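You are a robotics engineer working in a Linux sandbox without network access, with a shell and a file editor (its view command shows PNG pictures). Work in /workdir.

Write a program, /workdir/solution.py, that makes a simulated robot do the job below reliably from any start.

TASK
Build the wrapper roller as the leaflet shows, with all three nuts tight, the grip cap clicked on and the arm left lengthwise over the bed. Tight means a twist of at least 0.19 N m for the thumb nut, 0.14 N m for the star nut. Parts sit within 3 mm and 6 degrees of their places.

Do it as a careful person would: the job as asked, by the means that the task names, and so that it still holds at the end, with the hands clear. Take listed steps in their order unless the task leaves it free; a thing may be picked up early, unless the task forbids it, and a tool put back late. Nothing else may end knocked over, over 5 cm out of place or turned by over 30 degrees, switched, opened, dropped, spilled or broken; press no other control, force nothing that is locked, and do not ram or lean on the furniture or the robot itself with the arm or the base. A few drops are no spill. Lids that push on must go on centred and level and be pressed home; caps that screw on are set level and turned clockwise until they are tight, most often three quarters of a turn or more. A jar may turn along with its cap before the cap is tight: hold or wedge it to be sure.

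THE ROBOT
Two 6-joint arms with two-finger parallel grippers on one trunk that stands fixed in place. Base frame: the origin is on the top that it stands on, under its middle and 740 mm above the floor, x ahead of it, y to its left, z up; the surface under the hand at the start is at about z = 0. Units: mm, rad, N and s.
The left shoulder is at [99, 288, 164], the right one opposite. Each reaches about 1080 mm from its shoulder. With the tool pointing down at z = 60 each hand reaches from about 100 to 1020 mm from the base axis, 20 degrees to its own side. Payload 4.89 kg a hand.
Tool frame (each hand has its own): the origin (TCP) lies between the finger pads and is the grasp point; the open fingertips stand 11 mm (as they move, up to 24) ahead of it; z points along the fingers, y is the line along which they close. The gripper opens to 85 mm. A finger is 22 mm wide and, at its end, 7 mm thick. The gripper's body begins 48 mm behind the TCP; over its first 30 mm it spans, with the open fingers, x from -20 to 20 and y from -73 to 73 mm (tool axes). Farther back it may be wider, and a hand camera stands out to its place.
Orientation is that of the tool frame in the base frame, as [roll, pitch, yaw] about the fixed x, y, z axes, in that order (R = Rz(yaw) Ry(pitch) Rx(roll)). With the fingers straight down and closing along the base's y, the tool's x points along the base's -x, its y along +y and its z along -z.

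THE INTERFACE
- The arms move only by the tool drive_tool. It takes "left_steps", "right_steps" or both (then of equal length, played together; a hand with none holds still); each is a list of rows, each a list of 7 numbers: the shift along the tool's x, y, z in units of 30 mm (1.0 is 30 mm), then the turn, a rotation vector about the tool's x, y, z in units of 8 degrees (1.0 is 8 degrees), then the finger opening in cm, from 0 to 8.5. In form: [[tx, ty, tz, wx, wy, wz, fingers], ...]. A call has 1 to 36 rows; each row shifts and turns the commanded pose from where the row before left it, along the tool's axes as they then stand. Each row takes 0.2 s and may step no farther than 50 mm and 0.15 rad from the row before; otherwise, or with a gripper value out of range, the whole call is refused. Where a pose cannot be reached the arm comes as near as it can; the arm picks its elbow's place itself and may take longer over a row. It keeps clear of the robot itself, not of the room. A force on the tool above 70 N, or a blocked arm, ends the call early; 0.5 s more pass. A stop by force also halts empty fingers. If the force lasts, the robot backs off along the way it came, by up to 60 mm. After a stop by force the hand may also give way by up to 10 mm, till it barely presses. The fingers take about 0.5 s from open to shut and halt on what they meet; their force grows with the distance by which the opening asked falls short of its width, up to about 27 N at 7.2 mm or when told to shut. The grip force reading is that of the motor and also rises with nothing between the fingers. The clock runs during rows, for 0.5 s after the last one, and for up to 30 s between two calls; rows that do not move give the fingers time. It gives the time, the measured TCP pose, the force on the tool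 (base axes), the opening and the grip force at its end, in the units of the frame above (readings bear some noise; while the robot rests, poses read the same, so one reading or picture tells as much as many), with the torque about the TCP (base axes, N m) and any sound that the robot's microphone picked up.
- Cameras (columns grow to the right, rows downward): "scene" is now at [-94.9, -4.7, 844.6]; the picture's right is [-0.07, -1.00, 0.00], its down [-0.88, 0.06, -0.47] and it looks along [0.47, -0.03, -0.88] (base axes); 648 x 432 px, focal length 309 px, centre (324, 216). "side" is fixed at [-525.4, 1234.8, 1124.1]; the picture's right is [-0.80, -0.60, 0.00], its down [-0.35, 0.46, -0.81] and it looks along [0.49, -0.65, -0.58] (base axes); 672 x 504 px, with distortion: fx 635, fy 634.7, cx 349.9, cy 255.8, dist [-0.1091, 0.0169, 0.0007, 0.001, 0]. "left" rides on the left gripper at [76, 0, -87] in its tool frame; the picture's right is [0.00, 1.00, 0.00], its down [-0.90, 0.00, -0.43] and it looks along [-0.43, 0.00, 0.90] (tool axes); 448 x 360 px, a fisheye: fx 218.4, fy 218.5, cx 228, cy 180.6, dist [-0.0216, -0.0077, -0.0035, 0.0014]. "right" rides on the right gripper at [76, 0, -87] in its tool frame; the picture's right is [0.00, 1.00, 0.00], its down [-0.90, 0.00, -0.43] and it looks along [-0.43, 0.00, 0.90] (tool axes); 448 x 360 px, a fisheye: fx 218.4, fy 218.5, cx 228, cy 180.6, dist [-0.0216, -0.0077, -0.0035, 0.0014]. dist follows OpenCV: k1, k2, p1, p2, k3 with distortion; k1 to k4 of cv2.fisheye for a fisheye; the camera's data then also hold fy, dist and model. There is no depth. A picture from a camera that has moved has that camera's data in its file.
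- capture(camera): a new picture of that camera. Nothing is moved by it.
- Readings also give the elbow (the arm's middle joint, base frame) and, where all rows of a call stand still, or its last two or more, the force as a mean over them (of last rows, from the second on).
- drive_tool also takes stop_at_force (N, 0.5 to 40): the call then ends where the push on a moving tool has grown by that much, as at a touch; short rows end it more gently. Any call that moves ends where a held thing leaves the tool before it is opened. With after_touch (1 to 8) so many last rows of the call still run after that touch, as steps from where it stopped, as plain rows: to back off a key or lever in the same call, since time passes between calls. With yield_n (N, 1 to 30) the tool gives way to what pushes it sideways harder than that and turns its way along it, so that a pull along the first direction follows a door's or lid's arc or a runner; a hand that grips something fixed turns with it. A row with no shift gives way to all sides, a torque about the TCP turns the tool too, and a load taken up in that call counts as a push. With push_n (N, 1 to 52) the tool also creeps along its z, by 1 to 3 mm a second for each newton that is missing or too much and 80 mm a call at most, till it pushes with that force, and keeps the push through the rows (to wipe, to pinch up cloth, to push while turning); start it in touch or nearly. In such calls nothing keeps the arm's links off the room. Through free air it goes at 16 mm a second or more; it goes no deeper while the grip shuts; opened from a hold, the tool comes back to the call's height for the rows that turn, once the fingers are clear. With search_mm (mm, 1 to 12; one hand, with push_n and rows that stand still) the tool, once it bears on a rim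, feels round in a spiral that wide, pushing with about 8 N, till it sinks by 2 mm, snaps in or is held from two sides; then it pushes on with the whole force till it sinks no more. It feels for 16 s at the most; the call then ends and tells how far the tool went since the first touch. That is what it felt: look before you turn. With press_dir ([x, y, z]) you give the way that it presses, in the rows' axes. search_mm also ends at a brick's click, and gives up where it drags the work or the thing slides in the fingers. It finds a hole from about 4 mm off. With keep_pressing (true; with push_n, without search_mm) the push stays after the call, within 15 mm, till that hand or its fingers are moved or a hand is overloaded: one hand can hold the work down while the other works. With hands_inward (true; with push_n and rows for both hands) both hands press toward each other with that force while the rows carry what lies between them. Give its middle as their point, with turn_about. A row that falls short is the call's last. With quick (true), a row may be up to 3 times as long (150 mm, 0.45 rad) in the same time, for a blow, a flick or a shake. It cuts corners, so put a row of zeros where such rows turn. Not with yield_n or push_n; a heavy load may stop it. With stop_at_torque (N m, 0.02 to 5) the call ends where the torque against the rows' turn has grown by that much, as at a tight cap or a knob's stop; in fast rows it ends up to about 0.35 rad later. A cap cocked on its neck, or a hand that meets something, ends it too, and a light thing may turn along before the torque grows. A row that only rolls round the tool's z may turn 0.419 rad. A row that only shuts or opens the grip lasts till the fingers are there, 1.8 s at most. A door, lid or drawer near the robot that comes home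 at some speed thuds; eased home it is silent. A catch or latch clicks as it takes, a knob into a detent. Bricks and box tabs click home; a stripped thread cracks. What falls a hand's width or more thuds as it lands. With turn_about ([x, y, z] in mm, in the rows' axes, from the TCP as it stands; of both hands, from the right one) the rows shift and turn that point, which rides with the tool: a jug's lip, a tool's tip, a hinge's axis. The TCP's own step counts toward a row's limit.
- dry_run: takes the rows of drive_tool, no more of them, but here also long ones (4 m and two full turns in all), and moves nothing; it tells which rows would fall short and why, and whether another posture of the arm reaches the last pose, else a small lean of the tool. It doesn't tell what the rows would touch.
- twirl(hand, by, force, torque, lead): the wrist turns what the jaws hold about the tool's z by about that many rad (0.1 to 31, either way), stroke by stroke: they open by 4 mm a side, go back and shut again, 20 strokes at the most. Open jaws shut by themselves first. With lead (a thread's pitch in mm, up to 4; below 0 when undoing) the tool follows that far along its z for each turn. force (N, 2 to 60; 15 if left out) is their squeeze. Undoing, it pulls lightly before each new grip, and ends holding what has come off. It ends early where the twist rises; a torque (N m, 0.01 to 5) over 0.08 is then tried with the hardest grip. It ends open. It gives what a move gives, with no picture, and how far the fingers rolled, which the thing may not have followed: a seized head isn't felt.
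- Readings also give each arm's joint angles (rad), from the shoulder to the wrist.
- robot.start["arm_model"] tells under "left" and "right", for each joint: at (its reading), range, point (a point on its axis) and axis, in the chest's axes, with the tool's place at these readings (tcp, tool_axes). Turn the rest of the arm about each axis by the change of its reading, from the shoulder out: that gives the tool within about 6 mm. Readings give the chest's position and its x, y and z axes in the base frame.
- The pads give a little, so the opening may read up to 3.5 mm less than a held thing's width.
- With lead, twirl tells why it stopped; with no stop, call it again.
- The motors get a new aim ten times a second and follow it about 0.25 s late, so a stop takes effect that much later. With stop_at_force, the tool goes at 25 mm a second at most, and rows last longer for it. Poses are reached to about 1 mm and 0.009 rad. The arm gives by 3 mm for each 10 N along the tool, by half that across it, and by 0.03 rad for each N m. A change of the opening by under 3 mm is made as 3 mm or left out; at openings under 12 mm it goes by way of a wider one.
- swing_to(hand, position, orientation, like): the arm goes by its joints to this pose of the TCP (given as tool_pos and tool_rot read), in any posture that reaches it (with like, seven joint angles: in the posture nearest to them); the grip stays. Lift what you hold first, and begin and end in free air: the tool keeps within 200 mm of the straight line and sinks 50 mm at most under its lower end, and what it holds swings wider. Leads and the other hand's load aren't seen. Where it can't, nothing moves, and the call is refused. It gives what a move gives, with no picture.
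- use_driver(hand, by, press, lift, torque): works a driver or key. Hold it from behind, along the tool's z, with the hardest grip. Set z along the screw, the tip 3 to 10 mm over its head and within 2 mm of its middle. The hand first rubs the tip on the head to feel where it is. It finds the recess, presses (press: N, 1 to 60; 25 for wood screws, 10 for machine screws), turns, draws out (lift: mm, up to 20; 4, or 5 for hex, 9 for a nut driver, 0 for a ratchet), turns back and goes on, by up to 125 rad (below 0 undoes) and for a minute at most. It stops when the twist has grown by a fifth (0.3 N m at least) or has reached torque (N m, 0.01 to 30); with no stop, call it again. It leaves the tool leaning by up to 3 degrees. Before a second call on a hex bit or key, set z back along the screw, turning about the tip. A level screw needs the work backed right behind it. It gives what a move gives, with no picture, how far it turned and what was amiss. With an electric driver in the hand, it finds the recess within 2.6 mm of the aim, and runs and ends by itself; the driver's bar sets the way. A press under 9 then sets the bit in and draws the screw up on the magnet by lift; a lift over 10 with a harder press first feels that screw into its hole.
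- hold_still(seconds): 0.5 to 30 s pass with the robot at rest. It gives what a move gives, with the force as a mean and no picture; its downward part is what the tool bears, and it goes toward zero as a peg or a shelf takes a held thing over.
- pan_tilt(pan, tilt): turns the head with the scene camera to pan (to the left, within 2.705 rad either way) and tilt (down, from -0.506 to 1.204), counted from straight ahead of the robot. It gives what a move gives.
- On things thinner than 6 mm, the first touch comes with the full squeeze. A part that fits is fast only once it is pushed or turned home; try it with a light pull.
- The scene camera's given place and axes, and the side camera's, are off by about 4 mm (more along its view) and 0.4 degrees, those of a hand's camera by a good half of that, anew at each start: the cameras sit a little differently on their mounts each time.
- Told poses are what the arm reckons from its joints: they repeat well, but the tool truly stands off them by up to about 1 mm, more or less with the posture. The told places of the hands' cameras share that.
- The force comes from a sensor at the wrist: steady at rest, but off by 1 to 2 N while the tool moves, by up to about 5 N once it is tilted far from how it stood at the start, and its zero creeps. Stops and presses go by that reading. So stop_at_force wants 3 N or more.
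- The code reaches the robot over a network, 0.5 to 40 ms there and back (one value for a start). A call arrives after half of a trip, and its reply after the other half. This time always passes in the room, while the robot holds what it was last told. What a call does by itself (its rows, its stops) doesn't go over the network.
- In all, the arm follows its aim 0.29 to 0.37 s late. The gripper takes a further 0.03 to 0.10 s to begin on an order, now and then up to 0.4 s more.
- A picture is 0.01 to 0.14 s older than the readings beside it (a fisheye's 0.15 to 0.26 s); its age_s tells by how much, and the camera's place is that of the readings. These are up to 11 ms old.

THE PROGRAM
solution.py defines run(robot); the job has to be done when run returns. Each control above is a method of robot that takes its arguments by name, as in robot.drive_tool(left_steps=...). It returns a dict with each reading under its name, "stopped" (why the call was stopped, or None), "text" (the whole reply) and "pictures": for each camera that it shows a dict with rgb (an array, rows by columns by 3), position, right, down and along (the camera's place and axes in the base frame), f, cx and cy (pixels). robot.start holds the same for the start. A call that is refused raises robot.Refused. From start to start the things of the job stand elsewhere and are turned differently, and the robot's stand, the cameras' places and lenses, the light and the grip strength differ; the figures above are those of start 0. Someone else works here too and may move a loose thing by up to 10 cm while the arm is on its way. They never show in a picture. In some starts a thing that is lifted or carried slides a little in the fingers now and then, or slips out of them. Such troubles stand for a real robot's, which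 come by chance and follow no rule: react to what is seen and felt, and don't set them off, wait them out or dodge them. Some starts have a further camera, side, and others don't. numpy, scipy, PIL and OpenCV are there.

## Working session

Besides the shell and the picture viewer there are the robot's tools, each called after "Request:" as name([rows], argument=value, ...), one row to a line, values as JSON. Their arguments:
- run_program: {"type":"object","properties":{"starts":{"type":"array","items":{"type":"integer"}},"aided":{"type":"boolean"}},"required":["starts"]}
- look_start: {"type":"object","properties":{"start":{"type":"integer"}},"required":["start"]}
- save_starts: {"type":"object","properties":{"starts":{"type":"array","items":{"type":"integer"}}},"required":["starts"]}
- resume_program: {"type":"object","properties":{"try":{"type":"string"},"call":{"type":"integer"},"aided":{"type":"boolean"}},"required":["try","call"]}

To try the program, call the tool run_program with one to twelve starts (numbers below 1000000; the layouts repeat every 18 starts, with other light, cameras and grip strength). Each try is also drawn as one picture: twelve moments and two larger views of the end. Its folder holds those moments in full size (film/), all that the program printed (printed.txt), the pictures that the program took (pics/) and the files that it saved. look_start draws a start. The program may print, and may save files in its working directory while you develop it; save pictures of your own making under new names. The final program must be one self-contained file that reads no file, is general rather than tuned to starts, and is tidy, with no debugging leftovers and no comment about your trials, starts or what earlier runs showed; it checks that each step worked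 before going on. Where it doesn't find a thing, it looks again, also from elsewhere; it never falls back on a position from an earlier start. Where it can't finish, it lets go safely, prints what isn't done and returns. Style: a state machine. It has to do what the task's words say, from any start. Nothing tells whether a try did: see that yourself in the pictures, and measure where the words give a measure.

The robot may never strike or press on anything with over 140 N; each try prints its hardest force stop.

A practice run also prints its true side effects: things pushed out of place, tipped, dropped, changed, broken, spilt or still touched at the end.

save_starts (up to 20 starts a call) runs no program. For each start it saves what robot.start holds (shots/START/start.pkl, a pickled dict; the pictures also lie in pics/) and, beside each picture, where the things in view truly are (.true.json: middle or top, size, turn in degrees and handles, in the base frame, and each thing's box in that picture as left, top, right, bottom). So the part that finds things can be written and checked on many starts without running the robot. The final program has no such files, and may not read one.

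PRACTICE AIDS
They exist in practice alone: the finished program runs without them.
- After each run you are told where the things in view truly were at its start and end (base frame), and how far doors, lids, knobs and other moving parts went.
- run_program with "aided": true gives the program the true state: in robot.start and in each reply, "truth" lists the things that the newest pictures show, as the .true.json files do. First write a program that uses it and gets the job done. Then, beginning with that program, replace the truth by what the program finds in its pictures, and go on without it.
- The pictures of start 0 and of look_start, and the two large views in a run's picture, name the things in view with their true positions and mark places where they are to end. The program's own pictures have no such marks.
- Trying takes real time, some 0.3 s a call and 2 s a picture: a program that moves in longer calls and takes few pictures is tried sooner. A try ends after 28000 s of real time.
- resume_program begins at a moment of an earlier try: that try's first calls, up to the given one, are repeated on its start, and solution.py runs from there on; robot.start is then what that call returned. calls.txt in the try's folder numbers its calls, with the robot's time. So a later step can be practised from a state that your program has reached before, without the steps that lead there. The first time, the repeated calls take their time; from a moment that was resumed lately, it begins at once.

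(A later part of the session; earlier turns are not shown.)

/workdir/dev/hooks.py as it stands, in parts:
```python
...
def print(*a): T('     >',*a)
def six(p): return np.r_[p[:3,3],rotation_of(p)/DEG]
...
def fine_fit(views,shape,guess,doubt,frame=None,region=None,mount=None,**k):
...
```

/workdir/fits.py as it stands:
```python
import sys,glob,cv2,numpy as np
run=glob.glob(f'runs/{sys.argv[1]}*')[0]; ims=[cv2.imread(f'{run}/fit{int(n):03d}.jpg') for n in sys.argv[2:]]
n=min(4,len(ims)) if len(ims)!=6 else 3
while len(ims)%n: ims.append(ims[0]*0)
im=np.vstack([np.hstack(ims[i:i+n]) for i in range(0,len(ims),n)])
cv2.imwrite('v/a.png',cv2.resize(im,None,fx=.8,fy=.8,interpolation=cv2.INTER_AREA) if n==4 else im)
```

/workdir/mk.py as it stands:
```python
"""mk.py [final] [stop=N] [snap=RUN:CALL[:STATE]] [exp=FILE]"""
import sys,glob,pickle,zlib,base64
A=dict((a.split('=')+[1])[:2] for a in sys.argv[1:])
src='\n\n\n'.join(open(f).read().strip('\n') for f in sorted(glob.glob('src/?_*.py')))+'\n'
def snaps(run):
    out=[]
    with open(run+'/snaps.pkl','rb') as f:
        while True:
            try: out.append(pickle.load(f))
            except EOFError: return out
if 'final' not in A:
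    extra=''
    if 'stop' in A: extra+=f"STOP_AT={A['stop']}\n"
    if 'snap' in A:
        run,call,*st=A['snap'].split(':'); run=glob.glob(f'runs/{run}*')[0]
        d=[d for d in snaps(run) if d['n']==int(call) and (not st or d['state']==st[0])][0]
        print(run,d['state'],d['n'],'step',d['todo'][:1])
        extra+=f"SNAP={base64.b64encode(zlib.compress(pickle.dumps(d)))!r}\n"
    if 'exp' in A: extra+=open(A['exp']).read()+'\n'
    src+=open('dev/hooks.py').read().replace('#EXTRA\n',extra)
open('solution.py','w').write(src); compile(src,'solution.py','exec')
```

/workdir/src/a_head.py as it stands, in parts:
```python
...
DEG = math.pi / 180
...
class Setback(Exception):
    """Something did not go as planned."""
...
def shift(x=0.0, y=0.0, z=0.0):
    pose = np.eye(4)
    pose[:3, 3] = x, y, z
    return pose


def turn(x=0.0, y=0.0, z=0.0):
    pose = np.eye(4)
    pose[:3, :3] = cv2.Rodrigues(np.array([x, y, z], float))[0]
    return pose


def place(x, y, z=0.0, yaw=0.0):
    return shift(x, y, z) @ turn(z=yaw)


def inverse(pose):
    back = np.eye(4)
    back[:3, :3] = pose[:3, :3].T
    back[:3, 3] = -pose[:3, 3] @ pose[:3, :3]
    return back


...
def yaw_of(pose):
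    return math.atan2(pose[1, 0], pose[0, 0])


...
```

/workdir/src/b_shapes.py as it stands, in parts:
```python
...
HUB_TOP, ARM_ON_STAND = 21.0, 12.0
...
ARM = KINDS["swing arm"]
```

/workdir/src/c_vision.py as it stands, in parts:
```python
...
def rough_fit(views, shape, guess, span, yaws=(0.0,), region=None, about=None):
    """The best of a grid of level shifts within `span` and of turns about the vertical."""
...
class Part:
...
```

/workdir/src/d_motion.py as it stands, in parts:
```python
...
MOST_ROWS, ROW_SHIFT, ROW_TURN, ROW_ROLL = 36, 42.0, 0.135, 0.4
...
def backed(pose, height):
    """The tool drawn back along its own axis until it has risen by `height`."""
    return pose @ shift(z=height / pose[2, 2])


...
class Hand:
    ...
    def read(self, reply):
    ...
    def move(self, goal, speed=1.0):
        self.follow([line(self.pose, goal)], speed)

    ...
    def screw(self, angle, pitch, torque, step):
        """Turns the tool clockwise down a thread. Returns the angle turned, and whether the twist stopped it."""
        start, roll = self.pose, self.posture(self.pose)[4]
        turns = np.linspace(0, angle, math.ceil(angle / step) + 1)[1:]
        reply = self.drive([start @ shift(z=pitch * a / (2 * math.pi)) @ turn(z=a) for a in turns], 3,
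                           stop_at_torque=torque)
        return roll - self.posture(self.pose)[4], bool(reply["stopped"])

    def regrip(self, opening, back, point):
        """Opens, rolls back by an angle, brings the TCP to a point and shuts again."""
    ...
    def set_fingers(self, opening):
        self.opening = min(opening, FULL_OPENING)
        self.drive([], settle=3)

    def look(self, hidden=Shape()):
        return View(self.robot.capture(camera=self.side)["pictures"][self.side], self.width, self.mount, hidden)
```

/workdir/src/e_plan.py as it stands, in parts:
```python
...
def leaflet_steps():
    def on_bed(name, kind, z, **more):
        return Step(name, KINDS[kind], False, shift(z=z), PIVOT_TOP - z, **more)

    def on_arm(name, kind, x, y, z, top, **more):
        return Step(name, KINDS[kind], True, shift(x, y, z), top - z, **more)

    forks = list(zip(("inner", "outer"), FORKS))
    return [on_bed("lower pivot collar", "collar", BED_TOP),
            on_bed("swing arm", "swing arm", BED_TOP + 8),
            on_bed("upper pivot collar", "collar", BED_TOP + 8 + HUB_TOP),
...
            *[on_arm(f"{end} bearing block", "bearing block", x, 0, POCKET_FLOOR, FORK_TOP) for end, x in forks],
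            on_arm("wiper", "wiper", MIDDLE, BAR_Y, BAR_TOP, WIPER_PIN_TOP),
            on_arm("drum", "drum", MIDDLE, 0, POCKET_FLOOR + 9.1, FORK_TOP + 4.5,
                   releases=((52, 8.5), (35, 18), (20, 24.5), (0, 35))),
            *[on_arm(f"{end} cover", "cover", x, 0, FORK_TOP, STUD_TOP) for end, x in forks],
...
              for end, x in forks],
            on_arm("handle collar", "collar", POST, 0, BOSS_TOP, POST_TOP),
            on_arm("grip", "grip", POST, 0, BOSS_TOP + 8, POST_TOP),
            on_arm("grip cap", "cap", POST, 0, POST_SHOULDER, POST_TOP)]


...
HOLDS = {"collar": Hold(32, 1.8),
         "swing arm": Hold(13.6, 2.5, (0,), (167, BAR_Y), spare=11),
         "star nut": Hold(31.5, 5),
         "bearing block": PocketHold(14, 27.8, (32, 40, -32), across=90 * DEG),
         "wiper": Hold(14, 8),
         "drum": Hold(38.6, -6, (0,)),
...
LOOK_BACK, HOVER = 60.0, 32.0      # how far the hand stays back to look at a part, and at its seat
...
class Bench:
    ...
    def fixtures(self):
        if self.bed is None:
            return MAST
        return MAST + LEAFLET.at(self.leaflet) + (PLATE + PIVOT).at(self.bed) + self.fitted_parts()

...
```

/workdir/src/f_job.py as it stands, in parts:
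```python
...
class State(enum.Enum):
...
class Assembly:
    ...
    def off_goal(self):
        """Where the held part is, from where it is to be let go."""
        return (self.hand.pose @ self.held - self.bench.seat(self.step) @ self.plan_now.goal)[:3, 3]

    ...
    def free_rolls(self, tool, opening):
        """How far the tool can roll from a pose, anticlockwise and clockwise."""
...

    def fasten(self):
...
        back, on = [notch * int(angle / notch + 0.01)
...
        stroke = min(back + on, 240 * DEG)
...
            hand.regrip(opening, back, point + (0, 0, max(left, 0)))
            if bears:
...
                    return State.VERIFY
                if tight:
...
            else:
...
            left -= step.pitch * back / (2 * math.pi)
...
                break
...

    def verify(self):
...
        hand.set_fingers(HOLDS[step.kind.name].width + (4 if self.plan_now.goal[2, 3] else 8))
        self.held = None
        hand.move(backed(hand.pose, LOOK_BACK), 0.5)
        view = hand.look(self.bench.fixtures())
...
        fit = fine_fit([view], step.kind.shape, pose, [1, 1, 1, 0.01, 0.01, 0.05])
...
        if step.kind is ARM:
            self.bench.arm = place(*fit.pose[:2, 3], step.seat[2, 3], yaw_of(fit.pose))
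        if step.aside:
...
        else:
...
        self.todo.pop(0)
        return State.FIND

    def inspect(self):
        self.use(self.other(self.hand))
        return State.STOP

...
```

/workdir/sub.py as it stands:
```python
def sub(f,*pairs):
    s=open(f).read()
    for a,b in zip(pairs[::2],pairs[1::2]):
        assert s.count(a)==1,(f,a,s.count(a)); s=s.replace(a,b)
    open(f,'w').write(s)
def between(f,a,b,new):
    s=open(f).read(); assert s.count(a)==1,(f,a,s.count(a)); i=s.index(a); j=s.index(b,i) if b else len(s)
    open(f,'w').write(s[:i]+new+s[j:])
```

```bash
cd /workdir && cut -c1-190 $(ls -d runs/* | tail -1)/trace.txt | grep -v "drive 1[34]  " | sed 's/the torque grew by the amount asked//'; python3 fits.py 021 1 3 6 9
```

```text
184   428    l drive 11  [397.1, 183.3, 78.0] F [-0.6, -0.1, 0.1] M [0.01, -0.09, 0.0] w 39.6  
185   430    l drive 6  [396.4, 183.5, 77.9] F [0.19, 0.03, 0.03] M [-0.01, -0.04, -0.06] w 30.8  
186   430    fit 1 see q=0.68 seen=0.97 d= [ 0.17  0.13 -0.44 -0.   -0.   -2.78] at [396.67 183.79  48.19] 41.2
187   432    l drive 17 {'torque': 0.1} [396.3, 183.6, 77.9] F [-0.1, 0.4, 0.4] M [0.01, -0.03, -0.25] w 30.0 row 4:  [cmd=meas] 
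187   432      > 0.1 4.7 True
188   432    fit 2 see q=0.75 seen=0.90 d= [ 0.01  0.51 -0.44 -0.   -0.    0.44] at [396.91 183.97  48.18] 40.4
189   432    l drive 17 {'torque': 0.15} [396.3, 183.6, 77.9] F [-0.4, 0.3, 0.0] M [-0.03, -0.09, -0.24] w 30.0 row 3:  [cmd=meas] 
189   432      > 0.15 1.1 True
190   432    fit 3 see q=0.75 seen=0.90 d= [-0.05  0.38 -0.45 -0.   -0.   -0.61] at [396.96 183.83  48.18] 39.4
191   434    l drive 17 {'torque': 0.2} [396.3, 183.6, 77.9] F [-0.2, 0.1, 0.1] M [0.01, -0.05, -0.25] w 30.0 row 3:  [cmd=meas] 
191   434      > 0.2 1.1 True
192   434    fit 4 see q=0.77 seen=0.90 d= [-0.08  0.39 -0.48 -0.   -0.   -1.68] at [396.92 183.82  48.14] 38.3
193   435    l drive 17 {'torque': 0.25} [396.3, 183.6, 77.9] F [-0.1, 0.6, 0.3] M [-0.06, -0.06, -0.23] w 30.0 row 3:  [cmd=meas] 
193   435      > 0.25 2.7 True
194   435    fit 5 see q=0.78 seen=0.90 d= [-0.1   0.32 -0.65 -0.   -0.   -0.54] at [396.97 183.77  47.98] 35.5
195   436    l drive 17 {'torque': 0.3} [396.3, 183.7, 77.9] F [-0.1, 0.2, 0.0] M [0.01, -0.03, -0.16] w 29.6 row 3:  [cmd=meas] 
195   436      > 0.3 2.1 True
196   436    fit 6 see q=0.80 seen=0.88 d= [-0.06  0.47 -0.52 -0.   -0.   -0.78] at [396.91 183.92  48.1 ] 35.2
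197   437    l drive 17 {'torque': 0.4} [396.3, 183.7, 77.9] F [-0.4, -0.1, -0.4] M [0.04, -0.08, -0.15] w 30.0 row 3:  [cmd=meas] 
197   437      > 0.4 1.6 True
198   437    fit 7 see q=0.81 seen=0.89 d= [-0.11  0.43 -0.66 -0.   -0.   -1.27] at [396.9  183.86  47.97] 34.7
199   438    l drive 17 {'torque': 0.5} [396.3, 183.7, 77.8] F [0.2, 0.2, -0.1] M [-0.01, 0.03, 0.0] w 30.0 row 3:  [cmd=meas] 
199   438      > 0.5 0.5 True
200   438    fit 8 see q=0.80 seen=0.89 d= [-0.07  0.41 -0.53 -0.   -0.   -1.25] at [396.94 183.86  48.09] 34.8
201   443    l drive 17 {'torque': 0.7} [396.7, 183.9, 77.6] F [-0.2, 0.14, 0.36] M [-0.01, -0.03, 0.11] w 31.6  
201   443      > 0.7 29.9 False
202   443    fit 9 see q=0.78 seen=0.90 d= [-0.15 -0.09  0.12 -0.   -0.   -2.12] at [397.17 183.41  48.74] 33.9
```

View /workdir/v/a.png

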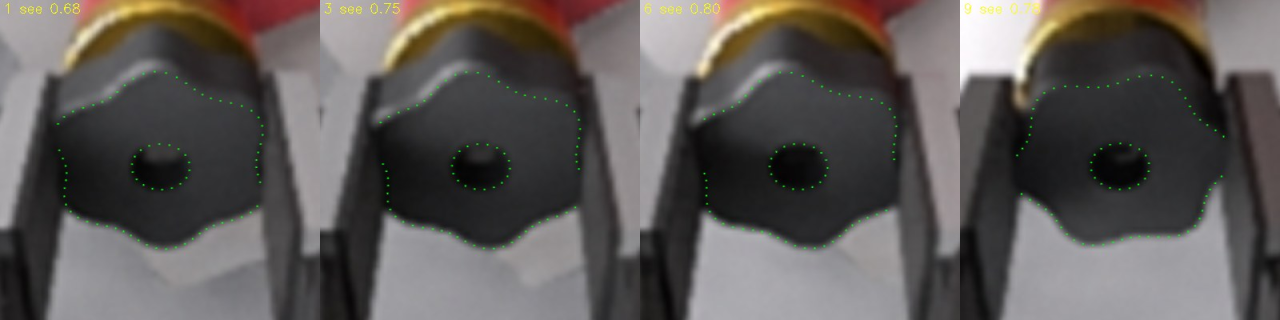

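```bash
cd /workdir && python3 - <<'E'
exec(open('sub.py').read())
between('src/f_job.py','    def fasten(self):','    def verify(self):','''    def fasten(self):
        """Runs a nut down stroke by stroke until it bears, then twists it tight from a fresh grip."""
        hand, step = self.hand, self.step
        off, opening = self.off_goal(), HOLDS[step.kind.name].width + 8
        left = off[2]
        point = (self.bench.seat(step) @ self.plan_now.grasp)[:3, 3] + off * (1, 1, 0)
        notch = (60 if step.kind.fold else 10) * DEG
        back, on = [notch * int(angle / notch + 0.01)
                    for angle in self.free_rolls(shift(*point - hand.pose[:3, 3]) @ hand.pose, opening)]
        stroke = min(back + on, 240 * DEG)
        back, bears = max(0.0, stroke - on), False
        print('rolls',back/DEG,on/DEG,stroke/DEG)
        for count in range(45):
            hand.regrip(opening, back, point + (0, 0, max(left, 0)))
            if bears:
                back, tight = hand.screw(min(stroke, 50 * DEG), 0.0, step.torque + max(0.0, -hand.torque[2]), 0.05)
                if tight and left < 2.5:
                    return State.VERIFY
                if tight:
                    raise Setback(f"the {step.name} binds {left:.0f} mm above its seat")
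                bears = False
            elif count and left > 2.5:
                back, bears = hand.screw(stroke, 0.0, 0.12, ROW_ROLL)
            else:
                back, bears = hand.screw(stroke, step.pitch, 0.1, ROW_TURN)
            left -= step.pitch * back / (2 * math.pi)
            point[:2] += np.clip(0.08 * hand.force[:2], -0.5, 0.5)
            print('left',round(left,2),round(back/DEG),bears)
            if left < -3:
                break
        raise Setback(f"the {step.name} did not come tight")

''')
between('src/f_job.py','    def verify(self):','    def inspect(self):','''    def verify(self):
        hand, step = self.hand, self.step
        pose, seat = hand.pose @ self.held, self.bench.seat(step)
        hand.set_fingers(HOLDS[step.kind.name].width + (4 if self.plan_now.goal[2, 3] else 8))
        self.held = None
        hand.move(backed(hand.pose, LOOK_BACK), 0.5)
        view = hand.look(self.bench.fixtures())
        if step.kind is not ARM:
            pose = seat @ turn(z=yaw_of(inverse(seat) @ pose))
        pose, _ = rough_fit([view], step.kind.shape, pose, 2, np.arange(0, 60, 5) * DEG if step.kind.fold == 6 else (0,))
        fit = fine_fit([view], step.kind.shape, pose, [1, 1, 1, 0.01, 0.01, 0.05])
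        print('off seat',six(inverse(seat)@fit.pose))
        if step.kind is ARM:
            self.bench.arm = place(*fit.pose[:2, 3], step.seat[2, 3], yaw_of(fit.pose))
        if step.aside:
            self.bench.loose.append(Part(step.kind, place(*fit.pose[:2, 3], yaw=yaw_of(fit.pose)) @ step.kind.rests[0]))
        else:
            self.bench.fitted.append(step)
        self.todo.pop(0)
        return State.FIND

''')
sub('src/e_plan.py','BED_TOP + 16 + HUB_TOP, torque=0.21','PIVOT_SHOULDER + 0.3, torque=0.25','torque=0.28','torque=0.3')
E
cat > dev/x1.py <<'E'
E
python3 mk.py snap=020:185:FIND stop=7
```

```text
runs/020_start0 FIND 185 step [4]
```

Request:
resume_program(try="020_start0", call=185)

```text
start 0: the program ran to its end; ended at 500 s after 37 calls; force stops 0; side effects: sr block1 is still touched; picture: runs/022_start0/film.png
truly, at the start (base frame, mm): roller bed middle [408.0, 29.0, 30.0], turned -86.0 degrees; swing arm middle [216.0, 24.0, 61.0], turned -92.0 degrees; brass collar middle [325.0, 274.0, 4.0], turned -171.0 degrees; brass collar middle [490.0, 347.0, 4.0], turned -50.0 degrees; brass collar middle [417.0, 461.0, 4.0], turned 170.0 degrees; bearing block middle [261.0, 300.0, 13.0], turned -173.0 degrees; bearing cover middle [317.0, 399.0, 5.0], turned 28.0 degrees; bearing block middle [549.0, 383.0, 13.0], turned -52.0 degrees; bearing cover middle [256.0, 466.0, 5.0], turned -112.0 degrees; dough wiper middle [289.0, -455.0, 13.0], turned -11.0 degrees; steel drum middle [471.0, -303.0, 27.0], turned 15.0 degrees; wooden grip middle [426.0, 394.0, 38.0], turned 149.0 degrees; thumb nut middle [251.0, -265.0, 8.0], turned 74.0 degrees; thumb nut middle [378.0, -307.0, 8.0], turned 61.0 degrees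; star nut middle [183.0, -291.0, 9.0], turned -158.0 degrees; grip cap middle [235.0, 394.0, 8.0], turned 74.0 degrees
truly, at the end (base frame, mm): roller bed middle [408.0, 29.0, 30.0], turned -86.0 degrees; swing arm middle [434.0, 42.0, 68.0], turned -77.0 degrees; brass collar middle [397.0, 183.0, 44.0], turned -175.0 degrees; brass collar middle [397.0, 183.0, 14.0], turned -44.0 degrees; brass collar middle [417.0, 461.0, 4.0], turned 170.0 degrees; bearing block middle [261.0, 300.0, 13.0], turned -173.0 degrees; bearing cover middle [317.0, 399.0, 5.0], turned 28.0 degrees; bearing block middle [409.0, 133.0, 55.0], turned -86.0 degrees; bearing cover middle [256.0, 466.0, 5.0], turned -112.0 degrees; dough wiper middle [289.0, -455.0, 13.0], turned -11.0 degrees; steel drum middle [471.0, -303.0, 27.0], turned 15.0 degrees; wooden grip middle [426.0, 394.0, 38.0], turned 149.0 degrees; thumb nut middle [251.0, -265.0, 8.0], turned 74.0 degrees; thumb nut middle [378.0, -307.0, 8.0], turned 61.0 degrees; star nut middle [397.0, 183.0, 57.0], turned -49.0 degrees; grip cap middle [235.0, 394.0, 8.0], turned 74.0 degrees
calls 222 time 500.1 todo 11
```

```bash
cd /workdir && cut -c1-170 $(ls -d runs/* | tail -1)/trace.txt | head -70
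```

```text
185     0 ===== 4 inner bearing block
187   433 PLAN left part [550.17 383.77   0.  ] grasp [  0.     8.68  43.72 -25.07  25.07  87.44] pick [ 17.42 585.32  30.39 -10.55  17.35] goal [0. 0. 0. 0. 0. 0.] cpu 0
187   433 PICK
188   438    l drive 19  [587.0, 410.5, 103.5] F [-0.78, -0.82, -0.49] M [0.11, -0.08, -0.04] w 30.4  
189   438    fit 1 pick q=0.73 seen=1.00 d= [-1.36 -0.83 -0.   -0.    0.   -1.86] at [549.75 383.87  -0.  ] -51.2
190   439    l drive 5  [572.3, 401.7, 76.0] F [-0.19, -1.03, -0.51] M [0.09, -0.06, -0.05] w 30.4  
191   442    l drive 11 {'force': 8} [556.9, 389.4, 43.8] F [-0.22, -0.79, -0.34] M [0.11, -0.03, -0.06] w 30.4  
192   443    l drive 3  [556.9, 389.4, 43.9] F [-0.3, -0.71, -0.05] M [0.1, -0.04, -0.05] w 14.0  
193   443    fit 2 pick q=0.47 seen=0.30 d= [ 0.22  0.17 -0.   -0.    0.   -0.38] at [549.97 384.05  -0.  ] -51.6
194   446    l drive 9  [578.6, 407.3, 103.6] F [-1.31, -0.29, -1.01] M [0.0, -0.13, 0.01] w 14.0  
194   446 CARRY
195   451 INSERT
196   451    fit 3 check_hold q=0.52 seen=0.30 d= [ 0.77  0.   -0.    0.    0.   -0.05] at [421.52 133.93  79.63] -86.2
196   451    fit 4 locate q=0.64 seen=0.42 d= [ 0.01 -0.17 -0.    0.    0.    0.34] at [398.32 184.54  18.  ] -86.9
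197   453    l drive 5  [409.0, 132.3, 97.9] F [-6.03, -0.19, 8.6] M [0.09, -0.06, -0.03] w 14.0  
198   455    l drive 23 {'force': 5} [411.6, 133.1, 89.8] F [-0.6, -0.2, 0.2] M [0.03, -0.12, -0.03] w 14.0 row 7: TOUCH 
199   457    l drive 21 {'force': 5} [410.9, 132.9, 87.0] F [-1.8, -1.0, 0.2] M [0.07, -0.13, -0.06] w 14.0 row 8: TOUCH 
200   459    l drive 20 {'force': 5} [409.8, 132.8, 85.3] F [-1.0, -1.1, 0.7] M [0.11, -0.05, -0.08] w 14.0 row 7: TOUCH 
201   461    l drive 19 {'force': 5} [410.7, 133.9, 86.5] F [-2.3, -0.7, 0.4] M [0.11, -0.12, -0.07] w 14.0 row 7: TOUCH 
202   463    l drive 20 {'force': 5} [410.2, 133.5, 85.5] F [-2.7, -0.9, -0.1] M [0.11, -0.02, -0.06] w 14.0 row 7: TOUCH 
203   465    l drive 19 {'force': 5} [410.6, 131.9, 85.4] F [-3.4, -0.8, 0.5] M [0.08, -0.12, -0.06] w 14.0 row 7: TOUCH 
204   466    l drive 19 {'force': 5} [411.9, 133.6, 87.8] F [-0.8, -0.7, -0.1] M [0.1, -0.11, -0.08] w 14.0 row 5: TOUCH 
205   468    l drive 20 {'force': 5} [411.2, 132.1, 85.5] F [-1.9, 0.0, 0.4] M [-0.02, -0.17, 0.0] w 14.0 row 8: TOUCH 
206   470    l drive 19 {'force': 5} [410.6, 133.0, 84.7] F [-1.9, -0.6, 0.6] M [0.06, -0.2, -0.04] w 14.0 row 7: TOUCH 
207   472    l drive 19 {'force': 5} [410.7, 132.8, 84.7] F [-1.4, -0.6, 0.6] M [0.06, -0.16, -0.04] w 14.0 row 6: TOUCH 
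208   474    l drive 19 {'force': 5} [410.2, 132.2, 84.9] F [-0.1, -0.7, 0.4] M [0.07, -0.11, -0.07] w 14.0 row 6: TOUCH 
209   476    l drive 19 {'force': 5} [409.3, 133.5, 85.2] F [-0.3, -0.5, 0.2] M [0.07, -0.12, -0.06] w 14.0 row 7: TOUCH 
210   478    l drive 19 {'force': 5} [410.6, 132.3, 84.6] F [-0.9, 0.0, 0.9] M [0.0, -0.16, 0.0] w 14.0 row 7: TOUCH 
211   480    l drive 19 {'force': 5} [410.2, 133.5, 84.9] F [-0.2, -0.4, 0.2] M [0.08, -0.11, -0.06] w 14.0 row 7: TOUCH 
212   481    l drive 19 {'force': 5} [409.2, 132.4, 85.1] F [-1.1, -0.6, -0.2] M [0.09, -0.19, -0.06] w 14.0 row 6: TOUCH 
213   483    l drive 19 {'force': 5} [410.5, 132.5, 84.9] F [-1.6, -0.1, 0.8] M [0.0, -0.13, 0.0] w 14.0 row 7: TOUCH 
214   485    l drive 19 {'force': 5} [411.2, 132.8, 85.2] F [-2.0, -1.0, 0.7] M [0.12, -0.17, -0.07] w 14.0 row 7: TOUCH 
215   487    l drive 19 {'force': 5} [410.8, 134.1, 85.1] F [-1.7, -0.2, 0.7] M [0.0, -0.12, -0.02] w 14.0 row 7: TOUCH 
216   489    l drive 19 {'force': 5} [410.4, 132.8, 84.7] F [-1.1, -0.3, -0.1] M [0.02, -0.04, -0.02] w 14.0 row 7: TOUCH 
217   491    l drive 19 {'force': 5} [411.1, 131.3, 84.7] F [-1.6, -0.3, 0.4] M [0.04, -0.12, -0.03] w 14.0 row 7: TOUCH 
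218   493    l drive 19 {'force': 5} [411.4, 132.1, 85.5] F [-1.6, -1.2, 0.3] M [0.12, -0.13, -0.09] w 14.0 row 6: TOUCH 
219   494    l drive 19 {'force': 5} [410.4, 133.0, 84.6] F [-1.0, -0.9, 0.4] M [0.11, -0.12, -0.08] w 14.0 row 7: TOUCH 
220   496    l drive 19 {'force': 5} [410.4, 133.4, 84.6] F [-1.8, -0.8, 0.7] M [0.06, -0.16, -0.05] w 14.0 row 7: TOUCH 
221   498    l drive 19 {'force': 5} [410.9, 132.2, 84.7] F [-1.0, -0.7, 0.8] M [0.07, -0.11, -0.06] w 14.0 row 7: TOUCH 
222   500    l drive 19 {'force': 5} [411.2, 132.9, 85.1] F [-1.4, -0.5, 0.7] M [0.06, -0.14, -0.04] w 14.0 row 7: TOUCH 
222   500   !! Setback the inner bearing block stuck 21 mm above its seat
222   500      > INSERT: the inner bearing block stuck 21 mm above its seat
222   500 RECOVER
```

```bash
cd /workdir && wc -l src/* && cat src/e_plan.py
```

```text
   83 src/a_head.py
  243 src/b_shapes.py
  501 src/c_vision.py
  265 src/d_motion.py
  209 src/e_plan.py
  341 src/f_job.py
 1642 total
# ---------------------------------------------------------------------------------------------
# The leaflet's steps, and how each part is held
# ---------------------------------------------------------------------------------------------

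@dataclass(eq=False)
class Step:
    name: str
    kind: Kind
    on_arm: bool                   # whether `seat` is in the swing arm's frame or in the bed's
    seat: np.ndarray
    entry: float                   # the height over its seat at which the part meets what guides it
    torque: float = 0.0            # N m, for a nut
    pitch: float = 0.0
    releases: tuple = ((0, 0),)    # tilts about the part's x, each with the gap it leaves over the seat
    aside: bool = False            # whether the part is only put down, to be taken anew


def leaflet_steps():
    def on_bed(name, kind, z, **more):
        return Step(name, KINDS[kind], False, shift(z=z), PIVOT_TOP - z, **more)

    def on_arm(name, kind, x, y, z, top, **more):
        return Step(name, KINDS[kind], True, shift(x, y, z), top - z, **more)

    forks = list(zip(("inner", "outer"), FORKS))
    return [on_bed("lower pivot collar", "collar", BED_TOP),
            on_bed("swing arm", "swing arm", BED_TOP + 8),
            on_bed("upper pivot collar", "collar", BED_TOP + 8 + HUB_TOP),
            on_bed("star nut", "star nut", PIVOT_SHOULDER + 0.3, torque=0.25, pitch=1.25),
            *[on_arm(f"{end} bearing block", "bearing block", x, 0, POCKET_FLOOR, FORK_TOP) for end, x in forks],
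            on_arm("wiper", "wiper", MIDDLE, BAR_Y, BAR_TOP, WIPER_PIN_TOP),
            on_arm("drum", "drum", MIDDLE, 0, POCKET_FLOOR + 9.1, FORK_TOP + 4.5,
                   releases=((52, 8.5), (35, 18), (20, 24.5), (0, 35))),
            *[on_arm(f"{end} cover", "cover", x, 0, FORK_TOP, STUD_TOP) for end, x in forks],
            *[on_arm(f"{end} thumb nut", "thumb nut", x, PIN_Y, FORK_TOP + 10, STUD_TOP, torque=0.3, pitch=1.0)
              for end, x in forks],
            on_arm("handle collar", "collar", POST, 0, BOSS_TOP, POST_TOP),
            on_arm("grip", "grip", POST, 0, BOSS_TOP + 8, POST_TOP),
            on_arm("grip cap", "cap", POST, 0, POST_SHOULDER, POST_TOP)]


@dataclass
class Hold:
    """The pads close along the part's y, turned by `across`, and may lean about that line."""
    width: float
    floor: float                   # how far down the part the pads reach
    leans: tuple = (0, 15, -15, 25, -25, 35, -35)
    spot: tuple = (0, 0)
    across: float = 0.0
    spare: float = 16.0            # how much wider the fingers stand on their way down

    def corner(self, lean):
        """Where the pads' lowest corner lies: toward the side of the lean, and above the part's origin."""
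        return PAD * max(0.0, 1 - abs(lean) / (40 * DEG)), self.floor

    def tool(self, lean):
        """The tool's pose in the part's frame."""
        side, (aside, height) = math.copysign(1, lean), self.corner(lean)
        return (place(*self.spot, height, self.across) @ shift(side * aside) @ turn(y=lean) @ DOWN
                @ shift(side * PAD, 0, -fingertip(self.width)))


class PocketHold(Hold):
    """For a bearing block: a corner of the pads dips between the posts of the fork."""

    def corner(self, lean):
        return 11.7 * math.cos(2 * lean), self.floor - 11.7 * abs(math.sin(2 * lean))


HOLDS = {"collar": Hold(32, 1.8),
         "swing arm": Hold(13.6, 2.5, (0,), (167, BAR_Y), spare=11),
         "star nut": Hold(31.5, 5),
         "bearing block": PocketHold(14, 27.8, (32, 40, -32), across=90 * DEG),
         "wiper": Hold(14, 8),
         "drum": Hold(38.6, -6, (0,)),
         "cover": Hold(64, 1.8),
         "thumb nut": Hold(26.5, 5),
         "grip": Hold(32, 48),
         "cap": Hold(24, 3.5)}
STROKE, PLAY = 120 * DEG, 0.6
LOOK_BACK, HOVER = 60.0, 32.0      # how far the hand stays back to look at a part, and at its seat


def alike_yaws(kind):
    return np.arange(0, 360, 360 / (kind.fold or 24)) * DEG


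# ---------------------------------------------------------------------------------------------
# What is known of the bench
# ---------------------------------------------------------------------------------------------

TABLE = Shape(Box((-2e3, 2e3), (-2e3, 2e3), (-100, 0)))
MAST = Shape(Cylinder(50, (0, 90)), Box((-100, 60), (-45, 45), (80, 120)), Cylinder(25, (0, 900)))


class Bench:
    def __init__(self):
        self.bed = self.arm = self.leaflet = None      # poses; `arm` once it is on the pivot
        self.loose = []                                # parts on the table
        self.fitted = []                               # steps that are done
        self.idle = Shape()                            # the arm that waits

    def base(self, step):
        return self.arm if step.on_arm else self.bed

    def seat(self, step):
        return self.arm if step.kind.name == "swing arm" and step in self.fitted else self.base(step) @ step.seat

    def fitted_parts(self, skip=None):
        return sum((step.kind.shape.at(self.seat(step)) for step in self.fitted if step.kind.name != skip), Shape())

    def fixtures(self):
        if self.bed is None:
            return MAST
        return MAST + LEAFLET.at(self.leaflet) + (PLATE + PIVOT).at(self.bed) + self.fitted_parts()

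    def things(self, without=None):
        return sum((part.shape() for part in self.loose if part is not without), self.fixtures())

    def room(self, without=None, idle=None):
        """All that the working arm has to keep clear of."""
        return TABLE + self.things(without) + (self.idle if idle is None else idle)

    def aside(self, part, hands):
        """A step that puts a part down on a free spot of the table that is easy to reach."""
        spots = level_grid(np.arange(230, 480, 15), np.arange(-480, 481, 15), 15).reshape(-1, 3)
        free = np.minimum(self.things(part).distance(spots) - np.ptp(part.kind.hull, axis=0)[:2].max() / 2, 75)
        reach = np.minimum(cdist(spots[:, :2], [hand.shoulder[:2] for hand in hands]).min(1), 330)
        spot = spots[(free + 0.5 * reach - 0.05 * np.linalg.norm(spots - part.middle(), axis=1)).argmax()]
        seat = inverse(self.bed) @ shift(*spot[:2]) @ part.kind.rests[0]
        return Step(part.kind.name, part.kind, False, seat, 0.0, aside=True)

    def locate(self, view, step, span=10.0):
        """Corrects the pose of what a step's part goes on. Returns how well the picture fits it."""
        shape = KINDS["swing arm"].shape if step.on_arm else PLATE + PIVOT
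        view.hidden += self.fitted_parts(skip="swing arm" if step.on_arm else None)
        seat = self.seat(step)
        region = (seat[:3, 3], 100.0)
        pose, _ = rough_fit([view], shape, self.base(step), span, np.arange(-2, 3) * DEG, region, seat[:3, 3])
        frame = pose @ step.seat
        fit = fine_fit([view], shape, pose, [3, 3, 0.002, 0, 0, 0.02], frame, region)
        if fit.quality > 0.35:
            self.arm, self.bed = (fit.pose, self.bed) if step.on_arm else (self.arm, fit.pose)
        return fit.quality


# ---------------------------------------------------------------------------------------------
# Choosing a hand and a grasp
# ---------------------------------------------------------------------------------------------

@dataclass
class Plan:
    hand: Hand
    part: Part
    grasp: np.ndarray              # the tool in the part's frame
    goal: np.ndarray               # where the part is let go, relative to its seat


def ranked(hand, options, opening, room):
    """Those options at whose tool poses the arm is clear of the room, the roomiest first.
    An option is a thing to give back and a list of poses."""
    count = len(options[0][1])
    gaps = hand.gaps([pose for _, poses in options for pose in poses], opening, room)
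    costs = []
    for number, (choice, poses) in enumerate(options):
        mine = np.concatenate(gaps[number * count:(number + 1) * count])
        if mine.min() > 0:
            roll = max(abs(hand.posture(pose)[4]) for pose in poses)
            costs.append((np.exp(-mine / 15).mean() + 0.01 * roll ** 2, number))
    return [options[number][0] for _, number in sorted(costs)]


def pick_options(hand, part, grasp, room):
    """The turns of a part about its own axis at which a hand can take it with this grasp."""
    hold = HOLDS[part.kind.name]
    poses = [part.pose @ turn(z=yaw) for yaw in alike_yaws(part.kind)]
    options = [(pose, [backed(pose @ grasp, back) for back in (2.5, LOOK_BACK / 2, LOOK_BACK)]) for pose in poses]
    return ranked(hand, options, min(FULL_OPENING, hold.width + hold.spare), room)


def place_options(hand, step, seat, release, grasp, room):
    """The goals at which a hand with this grasp can bring a step's part to its seat."""
    tilt, gap = release
    options = []
    for yaw in alike_yaws(step.kind):
        goal = shift(z=gap) @ turn(x=tilt * DEG) @ turn(z=yaw)
        tool = seat @ goal @ grasp
        poses = [raised(tool, 0.5), raised(tool, max(0.5, (step.entry - gap) / 2)), hover_pose(tool, step.entry - gap)]
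        if step.torque:
            poses += [raised(tool, 0.5) @ turn(z=share * STROKE) for share in np.arange(1, 7) / 6]
        options.append((goal, poses))
    return ranked(hand, options, HOLDS[step.kind.name].width + 4, room)


def hover_pose(tool, entry):
    return backed(raised(tool, max(entry, 0.0)), HOVER)


def next_tap(missed):
    """The likeliest place of a hole, given the places at which a part has met its rim."""
    spots = level_grid(*[np.arange(-4, 4.01, 0.1)] * 2, 0)[..., :2]
    odds = (1 + (spots ** 2).sum(2)) ** -2
    for spot in missed:
        odds *= 1 - 0.9 * np.exp(-(np.linalg.norm(spots - spot, axis=2) / PLAY) ** 4)
    return spots[np.unravel_index(cv2.GaussianBlur(odds, (0, 0), 3).argmax(), odds.shape)]


def load_points(kind, grasp):
    return apply(inverse(grasp), kind.hull[::len(kind.hull) // 150 + 1])
```

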